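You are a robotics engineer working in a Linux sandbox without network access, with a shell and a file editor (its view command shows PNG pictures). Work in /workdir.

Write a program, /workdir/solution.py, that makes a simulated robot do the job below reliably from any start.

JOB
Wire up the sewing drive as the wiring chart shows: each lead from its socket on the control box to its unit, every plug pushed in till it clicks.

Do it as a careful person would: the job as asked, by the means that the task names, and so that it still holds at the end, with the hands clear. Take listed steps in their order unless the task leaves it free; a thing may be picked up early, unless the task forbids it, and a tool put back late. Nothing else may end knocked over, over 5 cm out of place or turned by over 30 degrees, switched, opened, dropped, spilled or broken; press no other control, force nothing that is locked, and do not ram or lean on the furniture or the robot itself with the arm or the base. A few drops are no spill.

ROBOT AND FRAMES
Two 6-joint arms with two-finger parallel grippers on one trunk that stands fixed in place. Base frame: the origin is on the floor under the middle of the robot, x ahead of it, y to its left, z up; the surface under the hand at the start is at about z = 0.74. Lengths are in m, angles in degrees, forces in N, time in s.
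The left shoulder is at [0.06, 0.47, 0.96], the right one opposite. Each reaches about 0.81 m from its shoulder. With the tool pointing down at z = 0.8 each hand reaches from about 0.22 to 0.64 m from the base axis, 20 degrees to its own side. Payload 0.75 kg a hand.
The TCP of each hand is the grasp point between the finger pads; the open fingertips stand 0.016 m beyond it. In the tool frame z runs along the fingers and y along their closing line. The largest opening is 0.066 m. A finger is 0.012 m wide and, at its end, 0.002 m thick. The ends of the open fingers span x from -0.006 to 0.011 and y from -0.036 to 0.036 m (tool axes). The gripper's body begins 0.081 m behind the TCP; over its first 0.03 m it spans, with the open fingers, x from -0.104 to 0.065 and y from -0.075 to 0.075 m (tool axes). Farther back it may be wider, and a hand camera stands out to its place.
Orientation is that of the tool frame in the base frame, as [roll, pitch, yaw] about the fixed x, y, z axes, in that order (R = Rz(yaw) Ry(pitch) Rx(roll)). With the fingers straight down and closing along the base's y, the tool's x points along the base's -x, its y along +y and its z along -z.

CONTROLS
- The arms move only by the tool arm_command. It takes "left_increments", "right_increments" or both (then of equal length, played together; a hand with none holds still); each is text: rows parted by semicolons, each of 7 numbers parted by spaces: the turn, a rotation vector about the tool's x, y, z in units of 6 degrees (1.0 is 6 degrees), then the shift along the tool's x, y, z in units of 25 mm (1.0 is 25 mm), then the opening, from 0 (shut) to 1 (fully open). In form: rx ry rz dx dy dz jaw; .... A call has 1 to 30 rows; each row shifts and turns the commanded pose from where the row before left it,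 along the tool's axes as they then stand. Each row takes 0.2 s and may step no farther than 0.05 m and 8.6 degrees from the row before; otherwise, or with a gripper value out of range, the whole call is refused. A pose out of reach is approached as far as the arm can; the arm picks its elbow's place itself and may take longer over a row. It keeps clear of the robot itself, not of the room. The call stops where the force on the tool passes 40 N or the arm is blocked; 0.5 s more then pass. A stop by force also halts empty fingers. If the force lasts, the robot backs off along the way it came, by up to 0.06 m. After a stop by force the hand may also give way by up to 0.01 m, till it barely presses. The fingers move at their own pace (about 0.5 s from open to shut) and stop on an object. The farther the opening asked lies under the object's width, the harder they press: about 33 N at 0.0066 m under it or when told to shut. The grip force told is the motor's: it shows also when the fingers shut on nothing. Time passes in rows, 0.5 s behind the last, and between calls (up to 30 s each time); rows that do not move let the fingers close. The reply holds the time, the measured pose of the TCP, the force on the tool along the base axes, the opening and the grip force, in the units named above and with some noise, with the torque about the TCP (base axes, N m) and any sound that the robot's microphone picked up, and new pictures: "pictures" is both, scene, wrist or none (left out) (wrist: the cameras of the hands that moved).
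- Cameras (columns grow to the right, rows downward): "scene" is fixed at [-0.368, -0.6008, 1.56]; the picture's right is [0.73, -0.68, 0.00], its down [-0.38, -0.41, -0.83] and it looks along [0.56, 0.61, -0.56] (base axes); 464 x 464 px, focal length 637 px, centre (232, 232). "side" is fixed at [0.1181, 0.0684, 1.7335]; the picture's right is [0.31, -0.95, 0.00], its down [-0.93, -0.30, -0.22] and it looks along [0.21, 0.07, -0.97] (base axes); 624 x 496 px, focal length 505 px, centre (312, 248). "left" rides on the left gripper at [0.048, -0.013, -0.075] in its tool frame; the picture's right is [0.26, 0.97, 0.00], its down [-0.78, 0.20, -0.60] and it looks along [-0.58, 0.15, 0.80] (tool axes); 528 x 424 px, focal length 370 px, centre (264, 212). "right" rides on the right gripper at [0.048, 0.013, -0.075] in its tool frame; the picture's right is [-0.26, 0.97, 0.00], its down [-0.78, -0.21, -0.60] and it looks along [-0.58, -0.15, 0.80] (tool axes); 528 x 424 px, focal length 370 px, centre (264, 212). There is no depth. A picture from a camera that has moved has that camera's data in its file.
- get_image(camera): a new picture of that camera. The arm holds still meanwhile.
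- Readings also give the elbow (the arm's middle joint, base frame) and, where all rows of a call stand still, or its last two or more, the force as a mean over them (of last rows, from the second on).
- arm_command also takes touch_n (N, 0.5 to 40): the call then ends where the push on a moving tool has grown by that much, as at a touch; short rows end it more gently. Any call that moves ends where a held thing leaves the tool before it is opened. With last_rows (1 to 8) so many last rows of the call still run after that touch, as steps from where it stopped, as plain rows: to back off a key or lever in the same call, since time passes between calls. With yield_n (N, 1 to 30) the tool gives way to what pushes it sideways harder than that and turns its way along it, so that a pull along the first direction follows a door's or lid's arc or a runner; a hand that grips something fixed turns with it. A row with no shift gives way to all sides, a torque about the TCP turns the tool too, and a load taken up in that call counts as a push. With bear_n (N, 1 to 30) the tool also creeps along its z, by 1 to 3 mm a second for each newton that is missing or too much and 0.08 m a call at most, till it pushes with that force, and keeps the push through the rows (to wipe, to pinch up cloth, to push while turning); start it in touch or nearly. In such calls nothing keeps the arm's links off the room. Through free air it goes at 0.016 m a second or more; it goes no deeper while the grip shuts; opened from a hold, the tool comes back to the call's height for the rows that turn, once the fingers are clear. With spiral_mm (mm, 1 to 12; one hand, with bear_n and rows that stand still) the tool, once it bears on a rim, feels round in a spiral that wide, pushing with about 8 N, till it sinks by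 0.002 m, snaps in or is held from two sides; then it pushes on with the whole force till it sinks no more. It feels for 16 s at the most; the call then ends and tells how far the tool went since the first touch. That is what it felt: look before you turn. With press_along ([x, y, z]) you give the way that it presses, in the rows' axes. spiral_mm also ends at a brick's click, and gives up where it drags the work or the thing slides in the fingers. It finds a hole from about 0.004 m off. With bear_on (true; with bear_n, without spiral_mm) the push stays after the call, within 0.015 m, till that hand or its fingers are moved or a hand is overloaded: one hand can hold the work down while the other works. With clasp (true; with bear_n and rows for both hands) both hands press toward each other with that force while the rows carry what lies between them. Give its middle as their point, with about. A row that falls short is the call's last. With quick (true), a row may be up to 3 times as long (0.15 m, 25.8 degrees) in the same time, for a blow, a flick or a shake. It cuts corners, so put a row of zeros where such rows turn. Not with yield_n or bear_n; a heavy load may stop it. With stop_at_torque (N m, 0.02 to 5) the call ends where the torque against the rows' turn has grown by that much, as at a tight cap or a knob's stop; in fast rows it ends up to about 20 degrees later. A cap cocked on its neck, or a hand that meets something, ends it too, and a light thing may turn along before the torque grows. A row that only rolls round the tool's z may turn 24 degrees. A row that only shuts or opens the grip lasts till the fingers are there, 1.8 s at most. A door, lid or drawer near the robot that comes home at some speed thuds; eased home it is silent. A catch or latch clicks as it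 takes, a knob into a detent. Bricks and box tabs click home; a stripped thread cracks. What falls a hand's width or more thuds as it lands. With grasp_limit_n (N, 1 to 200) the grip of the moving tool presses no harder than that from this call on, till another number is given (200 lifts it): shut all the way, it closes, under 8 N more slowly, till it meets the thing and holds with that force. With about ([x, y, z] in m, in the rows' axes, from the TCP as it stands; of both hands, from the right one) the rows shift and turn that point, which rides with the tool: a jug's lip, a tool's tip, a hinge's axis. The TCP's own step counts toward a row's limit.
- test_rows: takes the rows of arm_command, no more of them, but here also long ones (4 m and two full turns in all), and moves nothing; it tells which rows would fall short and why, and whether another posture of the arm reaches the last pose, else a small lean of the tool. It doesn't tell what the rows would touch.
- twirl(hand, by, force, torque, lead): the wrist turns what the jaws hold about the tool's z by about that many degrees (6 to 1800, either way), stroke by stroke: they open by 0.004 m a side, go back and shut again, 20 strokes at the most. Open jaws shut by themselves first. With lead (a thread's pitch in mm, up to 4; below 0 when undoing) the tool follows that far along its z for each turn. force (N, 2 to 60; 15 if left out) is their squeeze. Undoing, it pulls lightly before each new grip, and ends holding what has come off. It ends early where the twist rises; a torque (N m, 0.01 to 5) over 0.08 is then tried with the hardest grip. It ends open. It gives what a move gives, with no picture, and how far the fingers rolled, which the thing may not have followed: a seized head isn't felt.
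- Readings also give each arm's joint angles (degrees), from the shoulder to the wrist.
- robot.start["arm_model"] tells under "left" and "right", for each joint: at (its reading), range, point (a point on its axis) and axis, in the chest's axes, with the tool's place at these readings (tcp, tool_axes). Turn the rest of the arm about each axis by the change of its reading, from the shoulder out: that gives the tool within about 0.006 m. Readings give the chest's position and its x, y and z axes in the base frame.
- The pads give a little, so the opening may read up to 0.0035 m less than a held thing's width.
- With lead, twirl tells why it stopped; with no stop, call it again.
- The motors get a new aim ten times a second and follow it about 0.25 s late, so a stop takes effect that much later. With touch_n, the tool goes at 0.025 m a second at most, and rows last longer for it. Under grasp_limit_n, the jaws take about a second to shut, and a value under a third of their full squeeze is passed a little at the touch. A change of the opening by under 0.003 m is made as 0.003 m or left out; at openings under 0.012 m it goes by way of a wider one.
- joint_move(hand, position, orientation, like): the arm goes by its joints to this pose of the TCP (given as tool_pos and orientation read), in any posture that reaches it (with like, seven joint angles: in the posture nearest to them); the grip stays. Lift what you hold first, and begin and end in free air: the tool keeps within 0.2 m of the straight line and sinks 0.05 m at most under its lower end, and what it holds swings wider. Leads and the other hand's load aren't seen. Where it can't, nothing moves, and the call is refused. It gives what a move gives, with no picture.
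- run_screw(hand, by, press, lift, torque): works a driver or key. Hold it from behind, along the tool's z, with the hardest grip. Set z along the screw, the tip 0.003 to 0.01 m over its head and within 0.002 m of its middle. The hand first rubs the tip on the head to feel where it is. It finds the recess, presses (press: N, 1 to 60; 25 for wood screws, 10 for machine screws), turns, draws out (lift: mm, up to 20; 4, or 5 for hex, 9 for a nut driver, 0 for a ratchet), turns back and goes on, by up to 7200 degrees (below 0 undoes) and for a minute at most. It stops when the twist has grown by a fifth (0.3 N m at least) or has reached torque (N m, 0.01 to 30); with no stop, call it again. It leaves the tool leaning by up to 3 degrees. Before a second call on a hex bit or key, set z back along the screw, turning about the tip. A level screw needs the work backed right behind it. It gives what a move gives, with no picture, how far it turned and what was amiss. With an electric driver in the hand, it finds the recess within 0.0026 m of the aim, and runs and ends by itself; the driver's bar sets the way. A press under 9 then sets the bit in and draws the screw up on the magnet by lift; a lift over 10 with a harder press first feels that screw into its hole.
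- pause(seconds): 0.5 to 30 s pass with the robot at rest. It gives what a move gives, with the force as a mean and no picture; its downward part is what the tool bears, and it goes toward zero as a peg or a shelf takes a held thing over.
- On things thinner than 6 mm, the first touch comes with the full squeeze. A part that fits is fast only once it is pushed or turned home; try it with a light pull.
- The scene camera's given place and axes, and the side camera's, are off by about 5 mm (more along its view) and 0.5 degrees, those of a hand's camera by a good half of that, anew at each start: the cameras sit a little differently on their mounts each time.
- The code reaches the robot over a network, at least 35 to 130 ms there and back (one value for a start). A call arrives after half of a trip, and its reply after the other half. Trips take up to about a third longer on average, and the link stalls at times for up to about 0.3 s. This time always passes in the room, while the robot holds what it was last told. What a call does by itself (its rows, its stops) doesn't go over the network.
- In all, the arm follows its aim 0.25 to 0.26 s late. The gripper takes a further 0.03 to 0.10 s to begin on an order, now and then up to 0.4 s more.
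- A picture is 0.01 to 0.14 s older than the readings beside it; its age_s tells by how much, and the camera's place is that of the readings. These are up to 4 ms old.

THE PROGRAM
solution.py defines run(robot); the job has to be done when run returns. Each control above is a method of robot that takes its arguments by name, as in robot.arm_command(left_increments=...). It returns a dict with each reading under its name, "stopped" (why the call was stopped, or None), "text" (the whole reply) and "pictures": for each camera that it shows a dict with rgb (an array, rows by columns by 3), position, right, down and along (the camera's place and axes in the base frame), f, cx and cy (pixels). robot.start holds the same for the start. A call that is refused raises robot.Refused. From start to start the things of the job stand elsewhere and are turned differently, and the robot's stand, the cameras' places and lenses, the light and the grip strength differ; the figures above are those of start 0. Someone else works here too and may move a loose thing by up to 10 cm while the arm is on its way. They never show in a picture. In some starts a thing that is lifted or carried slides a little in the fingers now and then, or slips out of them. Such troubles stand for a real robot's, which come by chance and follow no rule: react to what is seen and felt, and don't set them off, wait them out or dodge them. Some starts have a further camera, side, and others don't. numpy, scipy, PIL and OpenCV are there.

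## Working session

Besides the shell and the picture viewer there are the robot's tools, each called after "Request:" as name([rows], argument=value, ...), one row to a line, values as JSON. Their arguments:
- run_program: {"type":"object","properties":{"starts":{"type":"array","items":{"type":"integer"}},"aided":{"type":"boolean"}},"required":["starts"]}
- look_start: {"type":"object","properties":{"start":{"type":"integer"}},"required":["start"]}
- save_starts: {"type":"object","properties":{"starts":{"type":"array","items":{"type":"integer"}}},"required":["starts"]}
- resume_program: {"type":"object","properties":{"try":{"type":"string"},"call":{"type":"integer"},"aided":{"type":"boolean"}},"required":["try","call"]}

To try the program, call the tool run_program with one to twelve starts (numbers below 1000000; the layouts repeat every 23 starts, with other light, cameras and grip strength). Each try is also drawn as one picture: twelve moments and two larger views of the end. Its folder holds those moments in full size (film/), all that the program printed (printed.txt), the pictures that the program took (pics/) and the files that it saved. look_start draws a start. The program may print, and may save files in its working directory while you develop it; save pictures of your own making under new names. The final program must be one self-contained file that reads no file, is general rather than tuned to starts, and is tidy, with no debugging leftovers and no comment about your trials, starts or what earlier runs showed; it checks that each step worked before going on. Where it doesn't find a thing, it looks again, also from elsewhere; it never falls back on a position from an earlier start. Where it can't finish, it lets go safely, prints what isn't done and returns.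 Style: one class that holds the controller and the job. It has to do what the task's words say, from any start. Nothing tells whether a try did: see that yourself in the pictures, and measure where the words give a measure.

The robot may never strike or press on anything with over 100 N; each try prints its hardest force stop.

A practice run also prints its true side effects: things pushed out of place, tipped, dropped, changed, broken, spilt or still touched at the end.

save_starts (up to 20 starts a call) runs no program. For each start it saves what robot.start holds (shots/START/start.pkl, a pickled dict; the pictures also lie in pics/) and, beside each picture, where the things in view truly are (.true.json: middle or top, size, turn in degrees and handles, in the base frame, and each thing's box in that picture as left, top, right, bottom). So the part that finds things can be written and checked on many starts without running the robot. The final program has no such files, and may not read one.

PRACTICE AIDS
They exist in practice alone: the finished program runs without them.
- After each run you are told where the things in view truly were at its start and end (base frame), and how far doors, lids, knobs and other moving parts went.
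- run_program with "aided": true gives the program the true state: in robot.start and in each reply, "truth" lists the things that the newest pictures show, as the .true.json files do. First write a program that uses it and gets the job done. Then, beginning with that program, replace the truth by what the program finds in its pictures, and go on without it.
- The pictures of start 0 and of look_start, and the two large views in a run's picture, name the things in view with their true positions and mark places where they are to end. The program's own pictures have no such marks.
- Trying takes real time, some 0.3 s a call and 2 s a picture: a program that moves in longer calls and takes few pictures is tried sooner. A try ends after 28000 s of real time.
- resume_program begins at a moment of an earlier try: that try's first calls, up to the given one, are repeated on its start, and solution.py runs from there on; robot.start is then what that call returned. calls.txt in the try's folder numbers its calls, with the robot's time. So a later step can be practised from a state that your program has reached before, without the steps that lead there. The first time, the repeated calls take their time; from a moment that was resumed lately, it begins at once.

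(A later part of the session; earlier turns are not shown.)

```bash
cd /workdir/dev; cat harness.py; cat stub.py; ls; ls /workdir
```

```text
import resource,gzip,pickle,time,numpy as np,sys
from types import SimpleNamespace as NS
import sew
from sew import *
np.set_printoptions(suppress=True,linewidth=200,precision=4)
class Count:
    def __init__(s,r): s.r=r; s.n=0; s.start=r.start; s.Refused=r.Refused
    def __getattr__(s,k):
        f=getattr(s.r,k)
        def g(**a): s.n+=1; return f(**a)
        return g
class Dev(Job):
    def checkpoint(s,name):
        d={k:v for k,v in vars(s).items() if k not in('robot','logf','shots','trace','survey_views','matches','sightings')}
        d['views']=[]
        pickle.dump((s.start0,d),gzip.open(name+'.pkl','wb',1)); s.log('checkpoint',name,'call',s.robot.n,'rss',resource.getrusage(0).ru_maxrss>>10,'cpu %.0f'%time.process_time())
    @staticmethod
    def restore(robot,run,name):
        st,d=pickle.load(gzip.open(f'/workdir/runs/{run}/{name}.pkl','rb')); s=Dev.__new__(Dev); vars(s).update(d)
        s.robot=Count(robot); s.logf=open('log.txt','w'); s.shots=[]; s.trace=[]; s.survey_views=[]; s.sightings=[1]; return s
    def __init__(s,robot):
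        s.live=hasattr(robot,'arm_command'); s.logf=open('log.txt','w') if s.live else sys.stdout; s.shots=[]; s.trace=[]
        s.start0=robot.start; super().__init__(Count(robot) if s.live else robot)
    def log(s,*a): print(f"[{s.now['t']:.0f}]",*a,file=s.logf,flush=True)
    def extra(s): return [l for l in s.now['text'].split('\n') if not l.startswith(('left_','right_','chest','t:','stops so','head pan')) and 'joints allow' not in l]
    def send(s,h,aims):
        ok=super().send(h,aims); k=None
        n=s.now; s.trace.append(NS(h=h,t=n['t'],aim=np.array(aims[-1]),n=len(aims),ok=ok,q=s.read_joints(h),F=np.array(n[h+'_contact_force']),T=np.array(n[h+'_wrist_torque']),k=k))
        if s.extra() not in([],['heard: snap']): s.log('  !',h,s.extra())
        return ok
    def look(s,h):
        v=super().look(h); v.n=len(s.shots); v.t=s.now['t']; v.truth=s.now.get('truth'); v.error=s.arms[h].error.copy()
        v.others={k:(s.read_joints(k),s.now[k+'_width']) for k in SIDE}; s.shots.append(NS(**{k:x for k,x in vars(v).items() if k not in('grey','free')})); return v
    def truth(s,col,near):
        T=[t for t in s.now.get('truth') or [] if t['name']==col+' plug']
        T=sorted(T,key=lambda t:np.linalg.norm(t['centre']-near))[:1]
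        return [(t['centre'],t['yaw']+90,t['tilt']) for t in T]
    def scan_table(s):
        s.k=getattr(s,'k',0)+1; s.checkpoint(f's{s.k}')
        super().scan_table(); s.log('scan',len(s.views)>4,'pic',len(s.shots),[(p.colour[0],*(p.centre[:2]*1e3).astype(int).tolist(),int(heading_of(p.axis))) for p in s.plugs])
    def work_on(s,p,k):
        s.log('WORK',p.colour,p.centre.round(3),'->',k.name if p.colour==s.lead_in_work else '__',k.place.round(3)); r=super().work_on(p,k); s.log('RESULT',r,'wired' if k.wired else 'moved' if r else 'SETBACK'); return r
    def inspect(s,h,p,y):
        n=len(s.shots); r=super().inspect(h,p,y)
        if not r or len(s.shots)>n+2: s.log(' inspect',r,'pics',n,len(s.shots)-1)
        return r
    def grip(s,p,g):
        c=p.centre.copy(); n=len(s.shots); r=super().grip(p,g)
        A=g.axes; al=(g.tcp+A@g.point-c)
        s.log(' grip',r,g.hand,'direct' if g.socket else 'body' if g.by_body else 'CORD','cost %.2f yaw %.0f lean %.0f roll %.0f along %.0f w %.0f depth %.1f draw %s'%(g.cost,heading_of(-A[:,0]),np.degrees(np.arcsin(-A[2,0])),np.degrees(np.arcsin(A[2,1])),al@p.axis*1e3,g.width*1e3,(TIP_Z-g.point[2])*1e3,(g.draw[:2]*1e3).round()),'pic',n,'w',s.now[g.hand+'_width'],'moved',((p.centre-c)*1e3).round(1),'z %.1f tilt %.1f'%(p.centre[2]*1e3-740,np.degrees(p.axis[2])),'miss',((s.place_of(g.hand,g.point)-p.centre-al)*1e3).round(1)); return r
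    def find_drive(s):
        r=super().find_drive(); s.log('drive',r,s.row,len(s.sightings),'pics',len(s.shots))
        for h in SIDE: a=s.arms[h]; s.log(h,np.degrees(a.error[:9]).round(2),a.error[9:]*1e3,np.degrees(a.play).round(2))
        return r
    def lead(s,h,p):
        r=super().lead(h,p)
        if not r: s.log(' ! SNAG',h,["snag"],s.pose(h)[0].round(3))
        return r
    def check(s,k):
        n=len(s.shots); s.last=None; r=super().check(k); s.log(' check',k.name,k.wired,'half' if r else '','depth',s.last,'pics',n,len(s.shots)-1); return r
    def depth_in(s,k,tip):
        s.last=((tip-k.place)*1e3).round(1); return super().depth_in(k,tip)
    def see_held(s,h):
        v=super().see_held(h); H=s.arms[h].held
        if v is None: s.log(' held LOST pic',len(s.shots)-1,s.now[h+'_width'])
        else:
            a=v.tool@H.axis; c=v.tcp+v.tool@H.centre
            s.log(' held',(H.centre*1e3).round(1),'lean %.1f yaw %.1f'%(np.degrees(np.arcsin(H.axis[2])),np.degrees(H.axis[1])),'world',c.round(4),'%.1f %.1f'%(heading_of(a),90+np.degrees(a[2])),s.truth(H.colour,c),'pic',v.n)
        return v
    def line_up(s,h,k):
        r=super().line_up(h,k); s.log(' hole',None if r is None else 'UNSEEN' if r is k.place else ((r-k.place)*1e3).round(1),'roll %.0f'%np.degrees(np.arcsin(s.pose(h)[1][2,1]))); return r
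    def push_home(s,h,hole,axes):
        n=len(s.trace); r=super().push_home(h,hole,axes); H=s.arms[h].held; tip=H.centre+PIN_TIP*H.axis; R=turn(UP*np.radians(s.row[2])); o=[]
        for t in s.trace[n-5:]:
            p,a=s.forward(h,t.q+s.arms[h].error[:6]); o.append('%.1f,%.1f,%.1f'%tuple((p+a@tip-hole)@R*1e3))
        t=s.trace[-2]; s.log(' push',r,'steps',len(s.trace)-n-1,'Fmax %.0f'%max(np.linalg.norm(t.F) for t in s.trace[n-1:]),'waist %.1f'%np.degrees(t.aim-t.q)[0],s.truth(H.colour,hole),'|',' '.join(o)); return r
    def lay_down(s,h,p,k):
        super().lay_down(h,p,k); H=s.arms[h].held; s.log(' laid at',s.place_of(h,H.centre).round(3),'%.0f'%heading_of(s.pose(h)[1]@H.axis))
    def save(s):
        pickle.dump(s.trace,open('trace.pkl','wb'))
        V=[NS(**{k:x for k,x in vars(v).items() if k not in('grey','free','keys','marks','tints','bright','shares')}) for v in s.shots]
        pickle.dump((s.start0,V,{h:s.arms[h].error for h in SIDE}|dict(row=s.row,white={h:s.arms[h].white for h in SIDE})),open('views.pkl','wb'))
def replay(run,cal=True):
    st,V,err=pickle.load(open(f'/workdir/runs/{run}/views.pkl','rb')); j=Dev(NS(start=st))
    if cal:
        for h in SIDE: j.arms[h].error=err[h]
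        if 'row' in err:
            j.place_row(err['row']); j.sightings=[1]
            for h in SIDE: j.arms[h].white=err['white'][h]
    for v in V: j.place_camera(v); v.grey=v.rgb.mean(axis=2,dtype=np.float32); v.free=j.free_pixels(v)
    return j,V
import sys,os
sys.path.insert(0,'/workdir/dev')
from harness import *
def run(robot):
    j=Dev(robot)
    try: j.run(); j.log('END')
    finally: j.save()
__pycache__
base.py
crop.py
ctl.py
ed.py
ex.py
ex2.py
fing.py
fitm.py
fshape.py
harness.py
lay.py
lg.sh
mont.py
plot.py
rect.py
sew.py
sew_v1.py
sew_v2.py
sew_v3.py
sew_v4.py
sfm.py
show.py
show2.py
stiff.py
stub.py
sumry.py
t.py
t2.py
t3.py
top.py
tr.py
tsock.py
dev
pics
runs
shots
solution.py
start0
v
```

```bash
cd /workdir/dev && sed -n 420,900p sew.py
```

```text
        tcp, axes = self.forward(hand, np.array([start, goal]))
        ways = []
        for back, up in ((0, 0), (0.02, 0.01), (0, 0.03), (0.03, 0.04), (0.06, 0.03), (0.02, 0.08), (0.07, 0.08), (0.05, 0.13)):
            stops = [start, *self.inverse(hand, tcp + [-back, 0, up], axes), goal] if up else [start, goal]
            path = np.vstack([self.joint_path(hand, *ends, 0.015 if held else 0.03) for ends in zip(stops, stops[1:])])
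            places, facings = self.forward(hand, np.vstack([start, path]))
            gaps = (places[:, None] + points @ facings.transpose(0, 2, 1))[..., 2].min(axis=1) - TABLE - 0.02
            if self.sightings:
                gaps = np.minimum(gaps, self.clearance(places, facings, points))
            spare = min(gaps.min() - min(0.015, gaps[0] - 0.002, gaps[-1] - 0.002), 0.0)
            ways.append((spare + 0.002 * min(self.joint_room(path).min() + 5, 0.0), path))
            if ways[-1][0] == 0:
                break
        return self.lead(hand, max(ways, key=lambda way: way[0])[1])

    def park(self, hand):
        return self.travel(hand, self.inverse(hand, np.array([0.28, 0.36 * SIDE[hand], 1.02]), attitude()))

    # ---- Cameras ----

    @staticmethod
    def picture_axes(picture):
        return turn(turn_of(np.array([picture["right"], picture["down"], picture["along"]]).T))

    def look(self, hand):
        """A picture by a hand's camera, with the joint readings that go with it."""
        arm = self.arms[hand]
        picture = self.robot.get_image(camera=hand)["pictures"][hand]
        axes = self.picture_axes(picture) @ arm.eye_axes.T
        view = SimpleNamespace(hand=hand, rgb=np.asarray(picture["rgb"]), width=self.now[hand + "_width"],
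                               joints=self.inverse(hand, picture["position"] - axes @ arm.eye, axes))
        self.place_camera(view)
        view.grey, view.free = view.rgb.mean(axis=2, dtype=np.float32), self.free_pixels(view)
        return view

    def face_on(self, view, image, middle, yaw, size, pitch):
        """Part of a picture redrawn as an upright face at this heading looks from straight in front."""
        arm = self.arms[view.hand]
        columns, rows = (2 * int(length / pitch / 2) + 1 for length in size)
        right, down = heading_vector(yaw - 90) * pitch, -UP * pitch
        corner = middle - right * (columns // 2) - down * (rows // 2)
        lens = np.array([[arm.f, 0, arm.centre[0] - 0.5], [0, arm.f, arm.centre[1] - 0.5], [0, 0, 1]])
        warp = lens @ view.axes.T @ np.c_[right, down, corner - view.eye]
        return cv2.warpPerspective(image, warp, (columns, rows), flags=cv2.INTER_LINEAR | cv2.WARP_INVERSE_MAP)

    def mount(self, hand):
        """The camera's true place and axes in the tool's frame."""
        arm = self.arms[hand]
        return arm.eye + arm.error[9:], turn(arm.error[6:9]) @ arm.eye_axes

    def place_camera(self, view):
        view.tcp, view.tool = self.forward(view.hand, view.joints + self.arms[view.hand].error[:6])
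        eye, axes = self.mount(view.hand)
        view.eye, view.axes = view.tcp + view.tool @ eye, view.tool @ axes

    def project(self, view, points):
        arm = self.arms[view.hand]
        local = (points - view.eye) @ view.axes
        return local[..., :2] / np.maximum(local[..., 2:], 1e-4) * arm.f + arm.centre

    def rays(self, view, pixels):
        arm = self.arms[view.hand]
        return unit(np.insert((pixels - arm.centre) / arm.f, 2, 1.0, axis=-1)) @ view.axes.T

    def on_level(self, view, pixels, height):
        """Where the rays through these pixels meet a level plane."""
        rays = self.rays(view, pixels)
        return view.eye + rays * (height - view.eye[2]) / np.minimum(rays[..., 2:], -1e-6)

    def free_pixels(self, view, margin=3):
        """The part of a picture that the camera's own fingers leave open."""
        mask = np.ones(view.rgb.shape[:2], np.uint8)
        for corners in np.concatenate([finger_corners(view.width, back) for back in (0.0, 0.075)], axis=1):
            fill_hull(mask, self.project(view, view.tcp + corners @ view.tool.T), 0)
        return cv2.erode(mask, np.ones((2 * margin + 1,) * 2, np.uint8))

    # ---- Calibration ----

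    def finger_outline(self, view):
        """Pixels along the outline of the open fingertips, and the outward normals there."""
        tips, roots = finger_corners(view.width, 0.0), finger_corners(view.width, 0.022)
        pixels, normals = [], []
        for tip, root in zip(tips, roots):
            tip, root = (self.project(view, view.tcp + corners @ view.tool.T) for corners in (tip, root))
            for start, end in ((tip[3], root[3]), (tip[1], root[1]), (tip[0], tip[1])):
                normal = unit((end - start)[::-1] * [-1, 1])
                pixels.append(np.linspace(start, end, 12)[2:-2])
                normals += [normal * np.sign(normal @ (start - np.vstack([tip, root]).mean(axis=0)))] * 8
        return np.vstack(pixels), np.array(normals)

    def calibrate_mount(self, hand):
        """Find where the camera sits on its hand from how the fingertips show in its pictures."""
        arm = self.arms[hand]
        views = [view for view in self.survey_views if view.hand == hand]
        dark = 255 - np.mean([view.rgb.mean(axis=2) for view in views], axis=0).astype(np.float32)

        def misfit(shift):
            arm.error[9:] = shift
            self.place_camera(views[0])
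            return self.finger_misfit(views[0])

        for reach in (30, 20, 10, 5, 3):
            self.place_camera(views[0])
            pixels, normals = self.finger_outline(views[0])
            arm.finger_edges = find_edges(dark, pixels, normals, reach)[0], normals
            misfit(least_squares(misfit, arm.error[9:].copy(), x_scale=0.001, loss="soft_l1", f_scale=reach / 10).x)
        for view in views:
            self.place_camera(view)
            view.free = self.free_pixels(view)

    def calibrate_white(self, hand):
        """Take the colour of the table in front of the drive for the camera's white."""
        spots = np.r_[self.row[:2], TABLE] + options(np.arange(-0.15, -0.02, 0.005), np.arange(-0.25, 0.25, 0.005), [0]).T
        colours = [sample(view.rgb, pixels)[sample(view.free, pixels) > 0] for view in self.survey_views if view.hand == hand
                   for pixels in [self.project(view, spots[None])]]
        self.arms[hand].white = np.median(np.vstack(colours), axis=0).astype(np.float32)

    def finger_misfit(self, view):
        edges, normals = self.arms[view.hand].finger_edges
        return ((self.finger_outline(view)[0] - edges) * normals).sum(axis=1)

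    def add_survey_view(self, view):
        """Keep a view for the calibration, with its features matched to those of the earlier ones."""
        grey = cv2.cvtColor(view.rgb, cv2.COLOR_RGB2GRAY)
        finder = cv2.SIFT_create(1200, contrastThreshold=0.015, enable_precise_upscale=True)
        keys, marks = finder.detectAndCompute(grey, self.free_pixels(view, 16))
        if len(keys) < 10:
            return
        view.keys, view.marks = np.array([key.pt for key in keys]) + 0.5, unit(np.sqrt(marks))
        for other in self.survey_views:
            likeness = view.marks @ other.marks.T
            gaps = 1 - np.sort(likeness, axis=1)[:, -2:]
            best = likeness.argmax(axis=1)
            good = (gaps[:, 1] < 0.55 * gaps[:, 0]) & (likeness.argmax(axis=0)[best] == np.arange(len(best)))
            if good.sum() >= 8:
                self.matches.append((view, other, view.keys[good], other.keys[best[good]]))
        self.survey_views.append(view)

    def match_misfit(self, match):
        """By how many pixels each matched pair of rays misses meeting."""
        one, other, pixels, other_pixels = match
        ray, other_ray, base = self.rays(one, pixels), self.rays(other, other_pixels), other.eye - one.eye
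        lever = np.sqrt((np.cross(base, ray)**2 + np.cross(base, other_ray)**2).sum(axis=1))
        return np.cross(ray, other_ray) @ base / (lever + 1e-6) * self.arms[one.hand].f

    def calibrate(self, scales):
        """Fit both arms' joint offsets and camera mounts, and the row's place, so that all survey views agree."""
        first_views = [next(view for view in self.survey_views if view.hand == hand) for hand in SIDE]
        row = self.row

        def misfit(errors):
            for arm, error in zip(self.arms.values(), errors[:24].reshape(2, 12)):
                arm.error = error * ERROR_SIZE
            self.place_row(row + errors[24:] * [0.05, 0.05, 10.0])
            for view in self.survey_views:
                self.place_camera(view)
            features = [self.match_misfit(match) for match in self.matches]
            sockets = [self.project(view, socket.place) - pixel for view, socket, pixel in self.sightings]
            return np.concatenate(features + sockets * 12 + [self.finger_misfit(view) for view in first_views])

        errors = np.concatenate([arm.error / ERROR_SIZE for arm in self.arms.values()] + [np.zeros(3)])
        each = np.eye(len(errors))
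        for scale in np.repeat(scales, 2):
            miss = misfit(errors)
            slopes = np.array([misfit(errors + step) - miss for step in 1e-3 * each]) / 1e-3
            change = np.zeros(len(errors))
            for _ in range(8):
                weighted = slopes / (scale**2 + (miss + change @ slopes)**2) / 4
                change = -np.linalg.solve(weighted @ slopes.T + each, weighted @ miss + errors)
            errors = errors + change
        miss = np.abs(misfit(errors))
        return np.median(miss) < 0.7 and (miss < 1.0).sum() > 400

    # ---- Choosing poses ----

    def vantage(self, hand, target, distance, yaw, lean, roll):
        """The reachable posture most like the wished one from which the camera sees a point between the fingers."""
        changes = options(range(-60, 61, 10), range(-24, 25, 8), range(-30, 31, 10), (0, 0.04, 0.08, 0.14)).T
        axes = attitude(*(changes[:, :3] + [yaw, lean, roll]).T)
        eye, eye_axes = self.mount(hand)
        tcp = target - axes @ eye - (axes @ eye_axes[:, 2]) * (distance + changes[:, 3:])
        joints = self.inverse(hand, tcp, axes)
        cost = np.linalg.norm(changes / [20, 12, 20, 0.05], axis=1)
        cost[(self.joint_room(joints) < 6) | (tcp[:, 2] < TABLE + 0.05) | (tcp[:, 0] < 0.2)] = np.inf
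        best = np.argsort(cost)[:200]
        if self.sightings:
            cost[best] += np.where(self.clearance(tcp[best], axes[best], gripper_points(JAW_SPAN)) < 0.015, np.inf, 0)
        best = best[cost[best].argmin()]
        return joints[best] if np.isfinite(cost[best]) else None

    def reach_cost(self, hand, tcp, axes):
        """Nothing for poses well inside an arm's range, more near its end and infinite beyond."""
        room = self.joint_room(self.inverse(hand, tcp, axes))
        return np.where(room > 1, np.maximum(1 - room / 14, 0)**2, np.inf)

    # ---- Finding the drive ----

    def find_row(self):
        """Roughly where the middle of the row of units is, from the blue foot lift."""
        for y, yaw in ((-0.16, 5), (-0.22, -15), (-0.10, 25), (-0.30, 20)):
            self.travel("right", self.inverse("right", np.array([0.30, y, 0.97]), attitude(yaw, -5)))
            view = self.look("right")
            red, green, blue = np.moveaxis(cv2.blur(view.rgb, (3, 3)).astype(float), -1, 0)
            mask = (blue > 1.9 * red + 5) & (blue > 1.35 * green) & (green > red)
            _, _, boxes, centres = cv2.connectedComponentsWithStats(mask.astype(np.uint8))
            places = self.on_level(view, centres[1:], TABLE + 0.045)
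            sizes = boxes[1:, 4] * (np.abs(places[:, 0] - 0.53) < 0.14)
            if len(sizes) and sizes.max() > 1200:
                return places[sizes.argmax()] + [-0.015, 0.162, 0.0]
        return None

    def survey(self, middle):
        """Look at the row from many sides with both hands."""
        # Place along the row towards the hand's own side, distance, yaw, lean and roll of each view.
        stations = ((0.25, 0.17, -25, 15, 5), (0.24, 0.18, 5, 18, -10), (0.22, 0.19, 35, 15, -20), (0.16, 0.17, 20, 22, -5),
                    (0.17, 0.17, -20, 18, -5), (0.10, 0.34, -35, 0, 15), (0.0, 0.36, -10, 10, -5), (0.02, 0.20, -30, 20, 10),
                    (-0.02, 0.20, 0, 25, -25), (0.04, 0.20, 35, 15, -15))
        for hand, side in SIDE.items():
            for along, distance, yaw, lean, roll in stations:
                joints = self.vantage(hand, middle + [0, side * along, 0], distance, side * yaw, lean, side * roll)
                if joints is not None and self.travel(hand, joints):
                    self.add_survey_view(self.look(hand))
            if self.travel(hand, self.inverse(hand, np.array([0.38, 0.15 * side, 0.88]), attitude(0, 20))):
                self.measure_play(hand)
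            self.park(hand)
            self.calibrate_mount(hand)
        return self.calibrate((15.0, 5.0, 2.0, 0.8))

    def socket_likeness(self, view, housing, middle, yaw, size, pitch):
        """How much each spot of an upright face looks like a socket in a view; NaN where it is hidden."""
        pattern = socket_pattern(housing, pitch, np.linalg.norm(middle - view.eye) / self.arms[view.hand].f)
        half = len(pattern) // 2
        size = np.add(size, 2 * half * pitch)
        face, free = (self.face_on(view, image, middle, yaw, size, pitch) for image in (view.grey, view.free))
        if free.any():
            face[free == 0] = np.median(face[free > 0])
        seen = cv2.blur(free.astype(np.float32), pattern.shape)[half:-half, half:-half] > 0.8
        return np.where(seen, cv2.matchTemplate(face, pattern, cv2.TM_CCOEFF_NORMED), np.nan)

    def place_row(self, row):
        """Put the sockets where they are for this place (x, y) and heading of the row."""
        self.row = row
        for socket in self.sockets.values():
            socket.place = np.r_[row[:2], SOCKET_Z] + socket.along * heading_vector(row[2] + 90)

    def find_sockets(self, middle):
        """Find the row by the views' joint vote for its eight sockets, and calibrate on them."""
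        depths, half = middle[0] + np.arange(-0.06, 0.061, 0.002), 400
        votes = {}
        for housing in {socket.housing for socket in self.sockets.values()}:
            planes = []
            for x in depths:
                maps = np.array([self.socket_likeness(view, housing, np.array([x, middle[1], SOCKET_Z]), 0,
                                                      (0.002 * half + 1e-6, 0.02), 0.001) for view in self.survey_views])
                planes.append((np.nansum(np.maximum(maps, 0)**2, axis=0) / (np.isfinite(maps).sum(axis=0) + 1)).max(axis=0))
            votes[housing] = maximum_filter(np.array(planes), 3)
        yaws = np.arange(-12.0, 12.1, 0.25)
        score = np.array([sum(np.roll(votes[socket.housing], np.round(socket.along * heading_vector(yaw + 90)[:2] * [-500, 1000]).astype(int), (0, 1))
                              for socket in self.sockets.values()) for yaw in yaws])
        if score.max() < 3.0:
            return False
        yaw, depth, column = np.unravel_index(score.argmax(), score.shape)
        self.place_row(np.array([depths[depth], middle[1] - 0.001 * (column - half), yaws[yaw]]))
        for reach, scales in ((0.008, (8.0, 3.0, 1.0)), (0.003, (0.8, 0.4))):
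            self.sightings = [(view, socket, pixel) for view in self.survey_views for socket in self.sockets.values()
                              if (pixel := self.sight_socket(view, socket, reach)) is not None]
            if len(self.sightings) < 20 or not self.calibrate(scales):
                return False
        return True

    def sight_socket(self, view, socket, reach):
        """The pixel at which a view shows a socket, if it shows it near where it is believed to be."""
        pitch, yaw = 0.00025, self.row[2]
        if unit(socket.place - view.eye) @ heading_vector(yaw) < 0.45:
            return None
        likeness = np.nan_to_num(self.socket_likeness(view, socket.housing, socket.place, yaw, (2 * reach,) * 2, pitch))
        if likeness.max() < 0.55 or likeness[len(likeness) // 2, len(likeness) // 2] == 0:
            return None
        right, down = (peak_of(likeness) - len(likeness) // 2) * pitch
        return self.project(view, socket.place + right * heading_vector(yaw - 90) - down * UP)

    # ---- Finding the plugs ----

    def look_at_leads(self, hand):
        """A view with how strongly each pixel shows each lead's colour, and how bright it is."""
        view = self.look(hand)
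        self.add_tints(view)
        return view

    def add_tints(self, view):
        rgb = view.rgb / self.arms[view.hand].white
        chroma = rgb @ np.exp(2j * np.pi / 3 * np.arange(3))
        view.bright, view.tints, view.shares = rgb.max(axis=2), {}, {}
        for colour, (hue, saturation) in HUES.items():
            own = chroma * np.exp(-1j * np.radians(hue))
            view.tints[colour] = (np.maximum(own.real - 2 * np.abs(own.imag), 0) / saturation).astype(np.float32)
            view.shares[colour] = np.clip(1.5 * view.tints[colour] / (view.bright + 0.05) - 0.15, 0, 1)

    def seated_plug(self, colour, socket):
        inward = heading_vector(self.row[2])
        return SimpleNamespace(colour=colour, centre=socket.place - (PIN_TIP - PIN_LENGTH) * inward, axis=inward)

    def loose_plugs(self, view):
        """The plugs that a view shows on the table."""
        cells = MAP_CORNER + np.dstack([*np.indices(MAP_SHAPE), np.zeros(MAP_SHAPE)]) * 0.001
        pixels = self.project(view, cells)
        seen = sample(view.free, pixels) * ((cells[..., :2] - self.row[:2]) @ heading_vector(self.row[2])[:2] < 0.03) > 0
        dark = np.clip((0.62 - sample(view.bright, pixels)) / 0.25, 0, 1) * seen
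        plugs = []
        for colour, names in WIRING.items():
            share = view.shares[colour].copy()
            for name in names:
                if self.sockets[name].wired:
                    fill_hull(share, self.project(view, plug_points(self.seated_plug(colour, self.sockets[name]), BODY)), 0)
            plugs += self.match_plugs(colour, sample(share, pixels) * seen, dark)
        for plug in plugs:
            plug.view = view
        return [plug for plug in plugs if self.fit_plug(plug, [view], UP, PLUG_Z, 0.001)]

    @staticmethod
    def match_plugs(colour, share, dark):
        """Spots of a top view with a coloured body of a plug's size and a dark relief behind it."""
        thick = np.argwhere(cv2.blur(share, (11, 11))[::2, ::2] > 0.62) * 2
        if not len(thick):
            return []
        yaws = np.arange(0.0, 360.0, 10.0)
        spots = MAP_CORNER + np.c_[thick, np.zeros(len(thick))][:900] * 0.001

        def mean_over(image, along, across):
            along, across = options(along, across)[..., None, None] * 0.001
            points = spots[:, None, None] + along * heading_vector(yaws) + across * heading_vector(yaws + 90)
            return sample(image, map_pixels(points).reshape(len(spots), -1, 2)).reshape(points.shape[:3]).mean(axis=1)

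        score = (mean_over(share, range(-10, 16, 6), (-5, 0, 5)) - 0.6 * mean_over(share, range(-10, 16, 6), (-11, 11))
                 - 0.4 * mean_over(share, (-19, 22), (-5, 0, 5)) + 0.5 * mean_over(dark * (1 - share), (-23, -20, -17), (-1.5, 1.5)))
        plugs = []
        while score.max() > 0.85:
            spot, yaw = np.unravel_index(score.argmax(), score.shape)
            plugs.append(SimpleNamespace(colour=colour, centre=spots[spot], axis=heading_vector(yaws[yaw]), score=score.max()))
            score[np.linalg.norm(spots - spots[spot], axis=1) < 0.014] = 0
        return plugs

    def outline(self, view, plug, shape, count):
        """Points of a part of a plug that lie evenly along its outline in a view, and the outward normals there."""
        corners = plug_points(plug, shape)
        pixels = self.project(view, corners)
        ring = cv2.convexHull(pixels.astype(np.float32), returnPoints=False)[:, 0]
        ring = np.r_[ring, ring[0]]
        sides = np.diff(pixels[ring], axis=0)
        run = np.r_[0, np.cumsum(np.linalg.norm(sides, axis=1))]
        share, side = np.modf(np.interp(np.linspace(0, run[-1], count, endpoint=False), run, np.arange(len(run))))
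        side = side.astype(int)
        points = corners[ring[side]] + share[:, None] * np.diff(corners[ring], axis=0)[side]
        return points, unit(sides[side, ::-1] * [1, -1])

    def plug_edges(self, view, plug, reach):
        """The plug's outline points in open sight, their normals, the edges found near them and which are clear."""
        reach = max(2, round(reach * self.arms[view.hand].f / np.linalg.norm(plug.centre - view.eye)))
        parts = [(BODY, view.tints[plug.colour], 70), (RELIEF, -view.bright, 30)]
        if (view.eye - plug.centre) @ plug.axis < RELIEF[1][0]:
            parts.reverse()
        free, found = view.free.copy(), []
        for shape, inside, count in parts:
            points, normals = self.outline(view, plug, shape, count)
            pixels = self.project(view, points)
            edges, strength = find_edges(inside, pixels, normals, reach)
            open_sight = sample(free, pixels[None])[0] > 0
            found.append([values[open_sight] for values in (points, normals, edges, strength > 0.06)])
            fill_hull(free, pixels + normals, 0)
        return [np.concatenate(values) for values in zip(*found)]

    def fit_plug(self, plug, views, normal, level, slack):
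        """Fit a plug, known to lie about in a given plane, to its outlines in the views; false if it doesn't match them."""
        for reach in (0.005, 0.003, 0.002, 0.001, 0.001):
            found = [self.plug_edges(view, plug, reach) for view in views]
            sizes = [np.linalg.norm(plug.centre - view.eye) / self.arms[view.hand].f for view in views]

            def misses(change):
                moved = turn(change[3:])
                return [((self.project(view, plug.centre + change[:3] + (points - plug.centre) @ moved.T) - edges) * normals).sum(axis=1)
                        for view, (points, normals, edges, _) in zip(views, found)]

            def misfit(change):
                plane = ((plug.centre + change[:3]) @ normal - level) / slack, turn(change[3:]) @ plug.axis @ normal * 0.025 / slack
                pixels = [(scale / 2 * np.sign(miss) * np.sqrt(np.log1p((miss / scale)**2)))[clear] for miss, (*_, clear), size
                          in zip(misses(change), found, sizes) for scale in [max(0.7, 0.3 * reach / size)]]
                return np.concatenate([*pixels, plane, change / [0.005, 0.005, 0.005, 0.2, 0.2, 0.2]])

            change = least_squares(misfit, np.zeros(6), x_scale=[0.001] * 3 + [0.04] * 3, max_nfev=8).x
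            plug.match = min(((np.abs(miss) < max(1.0, 0.0006 / size)) & clear).sum() / max(len(miss), 45)
                             for miss, (*_, clear), size in zip(misses(change), found, sizes))
            plug.centre, plug.axis = plug.centre + change[:3], turn(change[3:]) @ plug.axis
        return plug.match > 0.5

    def scan_table(self):
        """Look over the table with both hands for the loose plugs, and from more places if any is missing."""
        # Where each view is aimed (x from the faces, y towards the hand's own side), and its yaw and lean.
        rounds = (((-0.05, 0.27, 0, -8), (-0.05, 0.07, 0, -8)),
                  ((-0.20, 0.02, -25, -25), (-0.18, 0.22, 0, -25)),
                  ((-0.06, 0.16, 25, -20), (-0.08, 0.36, -15, -20)))
        self.views, seen = [], []
        for stations in rounds:
            for hand, side in SIDE.items():
                for x, y, yaw, lean in stations:
                    target = np.array([x + self.row[0], side * y + 0.6 * self.row[1], TABLE])
                    joints = self.vantage(hand, target, 0.40, side * yaw, lean, 0)
                    if joints is not None and self.travel(hand, joints):
                        self.views.append(self.look_at_leads(hand))
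                        seen += self.loose_plugs(self.views[-1])
                self.park(hand)
            self.plugs = []
            for plug in sorted(seen, key=lambda plug: -plug.score - plug.match):
                gaps = [np.linalg.norm(other.centre - plug.centre) for other in self.plugs if other.colour == plug.colour]
                if len(gaps) < len(self.open_sockets(plug.colour)) and min(gaps, default=1.0) > 0.014:
                    self.plugs.append(plug)
            if len(self.plugs) == sum(not socket.wired for socket in self.sockets.values()):
                break
        for plug in self.plugs:
            self.map_round(plug)

    def clutter(self, plug, middle, extent, cell, votes):
        """Points round a place that at least so many views, and none against them, show as cords or other plugs."""
        x, y = (np.arange(-half, half, cell) for half in extent)
        points = np.stack(np.meshgrid(TABLE + np.arange(0.002, 0.06, 0.004), middle[0] + x, middle[1] + y, indexing="ij"), axis=-1)
        points = points[..., [1, 2, 0]].reshape(-1, len(y), 3)
        own_shape = plug_points(plug, ((-0.05, 0.009), (-0.025, 0.005), (0.02, 0.0095), (-0.015, 0.0095)))
        solid, count = self.in_row(points)[..., 0] < 0, np.zeros(points.shape[:2], int)
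        for view in self.views:
            foreign = np.max([share for colour, share in view.shares.items() if colour != plug.colour], axis=0) > 0.4
            tinted = cv2.dilate((foreign | (view.shares[plug.colour] > 0.4)).astype(np.uint8), np.ones((3, 3), np.uint8))
            telling = view.free.copy()
            fill_hull(telling, self.project(view, own_shape), 0)
            pixels = self.project(view, points)
            seen = sample(telling | (view.free & foreign), pixels) > 0
            solid &= ~seen | (sample(tinted, pixels) > 0)
            count += seen
        return points[solid & (count >= votes)]

    def mean_share(self, points, colours):
        """How strongly the views that see these points (an array of rows of them) show any of these colours there."""
        total, count = 0.0, 0.3
        for view in self.views:
            pixels = self.project(view, points)
            seen = sample(view.free, pixels)
            total, count = total + seen * sum(sample(view.shares[colour], pixels) for colour in colours), count + seen
        return total / count

    def map_round(self, plug):
        """Note what lies round a plug, and how its cord runs as far as it lies on the table."""
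        cord, yaw, unseen = [cord_end(plug)], heading_of(-plug.axis), 0
        bends = np.arange(-24, 25, 4)
        while len(cord) < 24 and unseen < 5:
            ahead = cord[-1] + np.array([0.008, 0.014, 0.02])[:, None, None] * heading_vector(yaw + bends)
            ahead[..., 2] = max(cord[-1][2] - 0.001, CORD_Z)
            score = self.mean_share(ahead, [plug.colour]).mean(axis=0) - 0.1 * (bends / 24)**2
            unseen = unseen + 1 if score.max() < 0.4 else 0
            yaw += bends[score.argmax()]
            cord.append(ahead[0, score.argmax()])
        plug.cord = np.array(cord[:len(cord) - unseen])
        points = self.clutter(plug, plug.centre - 0.03 * plug.axis, (0.11, 0.11), 0.0025, 2)
        plug.clutter = points[cKDTree(plug.cord[:, :2]).query(points[:, :2])[0] > np.where(points[:, 2] < TABLE + 0.012, 0.008, 0)]

    def open_sockets(self, colour):
        return [self.sockets[name] for name in WIRING[colour] if not self.sockets[name].wired]

    # ---- Planning ----

    @staticmethod
    def hand_for(socket):
        """The nearer hand, which can push harder."""
        return "left" if socket.place[1] > 0 else "right"

    def tightness(self, tcp, axes, width, wish):
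        """Nothing for poses that keep the wished gap to the drive, more for tighter ones and infinite where they would touch."""
        gap = self.clearance(tcp, axes, gripper_points(width))
        return np.where(gap > 0.0025, (np.maximum(wish - gap, 0) / 0.003)**2, np.inf)

    def insertion_pose(self, hand, held, socket):
        """The best tool axes for pushing a held plug into a socket, and their cost."""
        roll = np.arange(-36.0, 37.0, 3.0)
        axes = holding(held.axis, self.row[2], roll)
```

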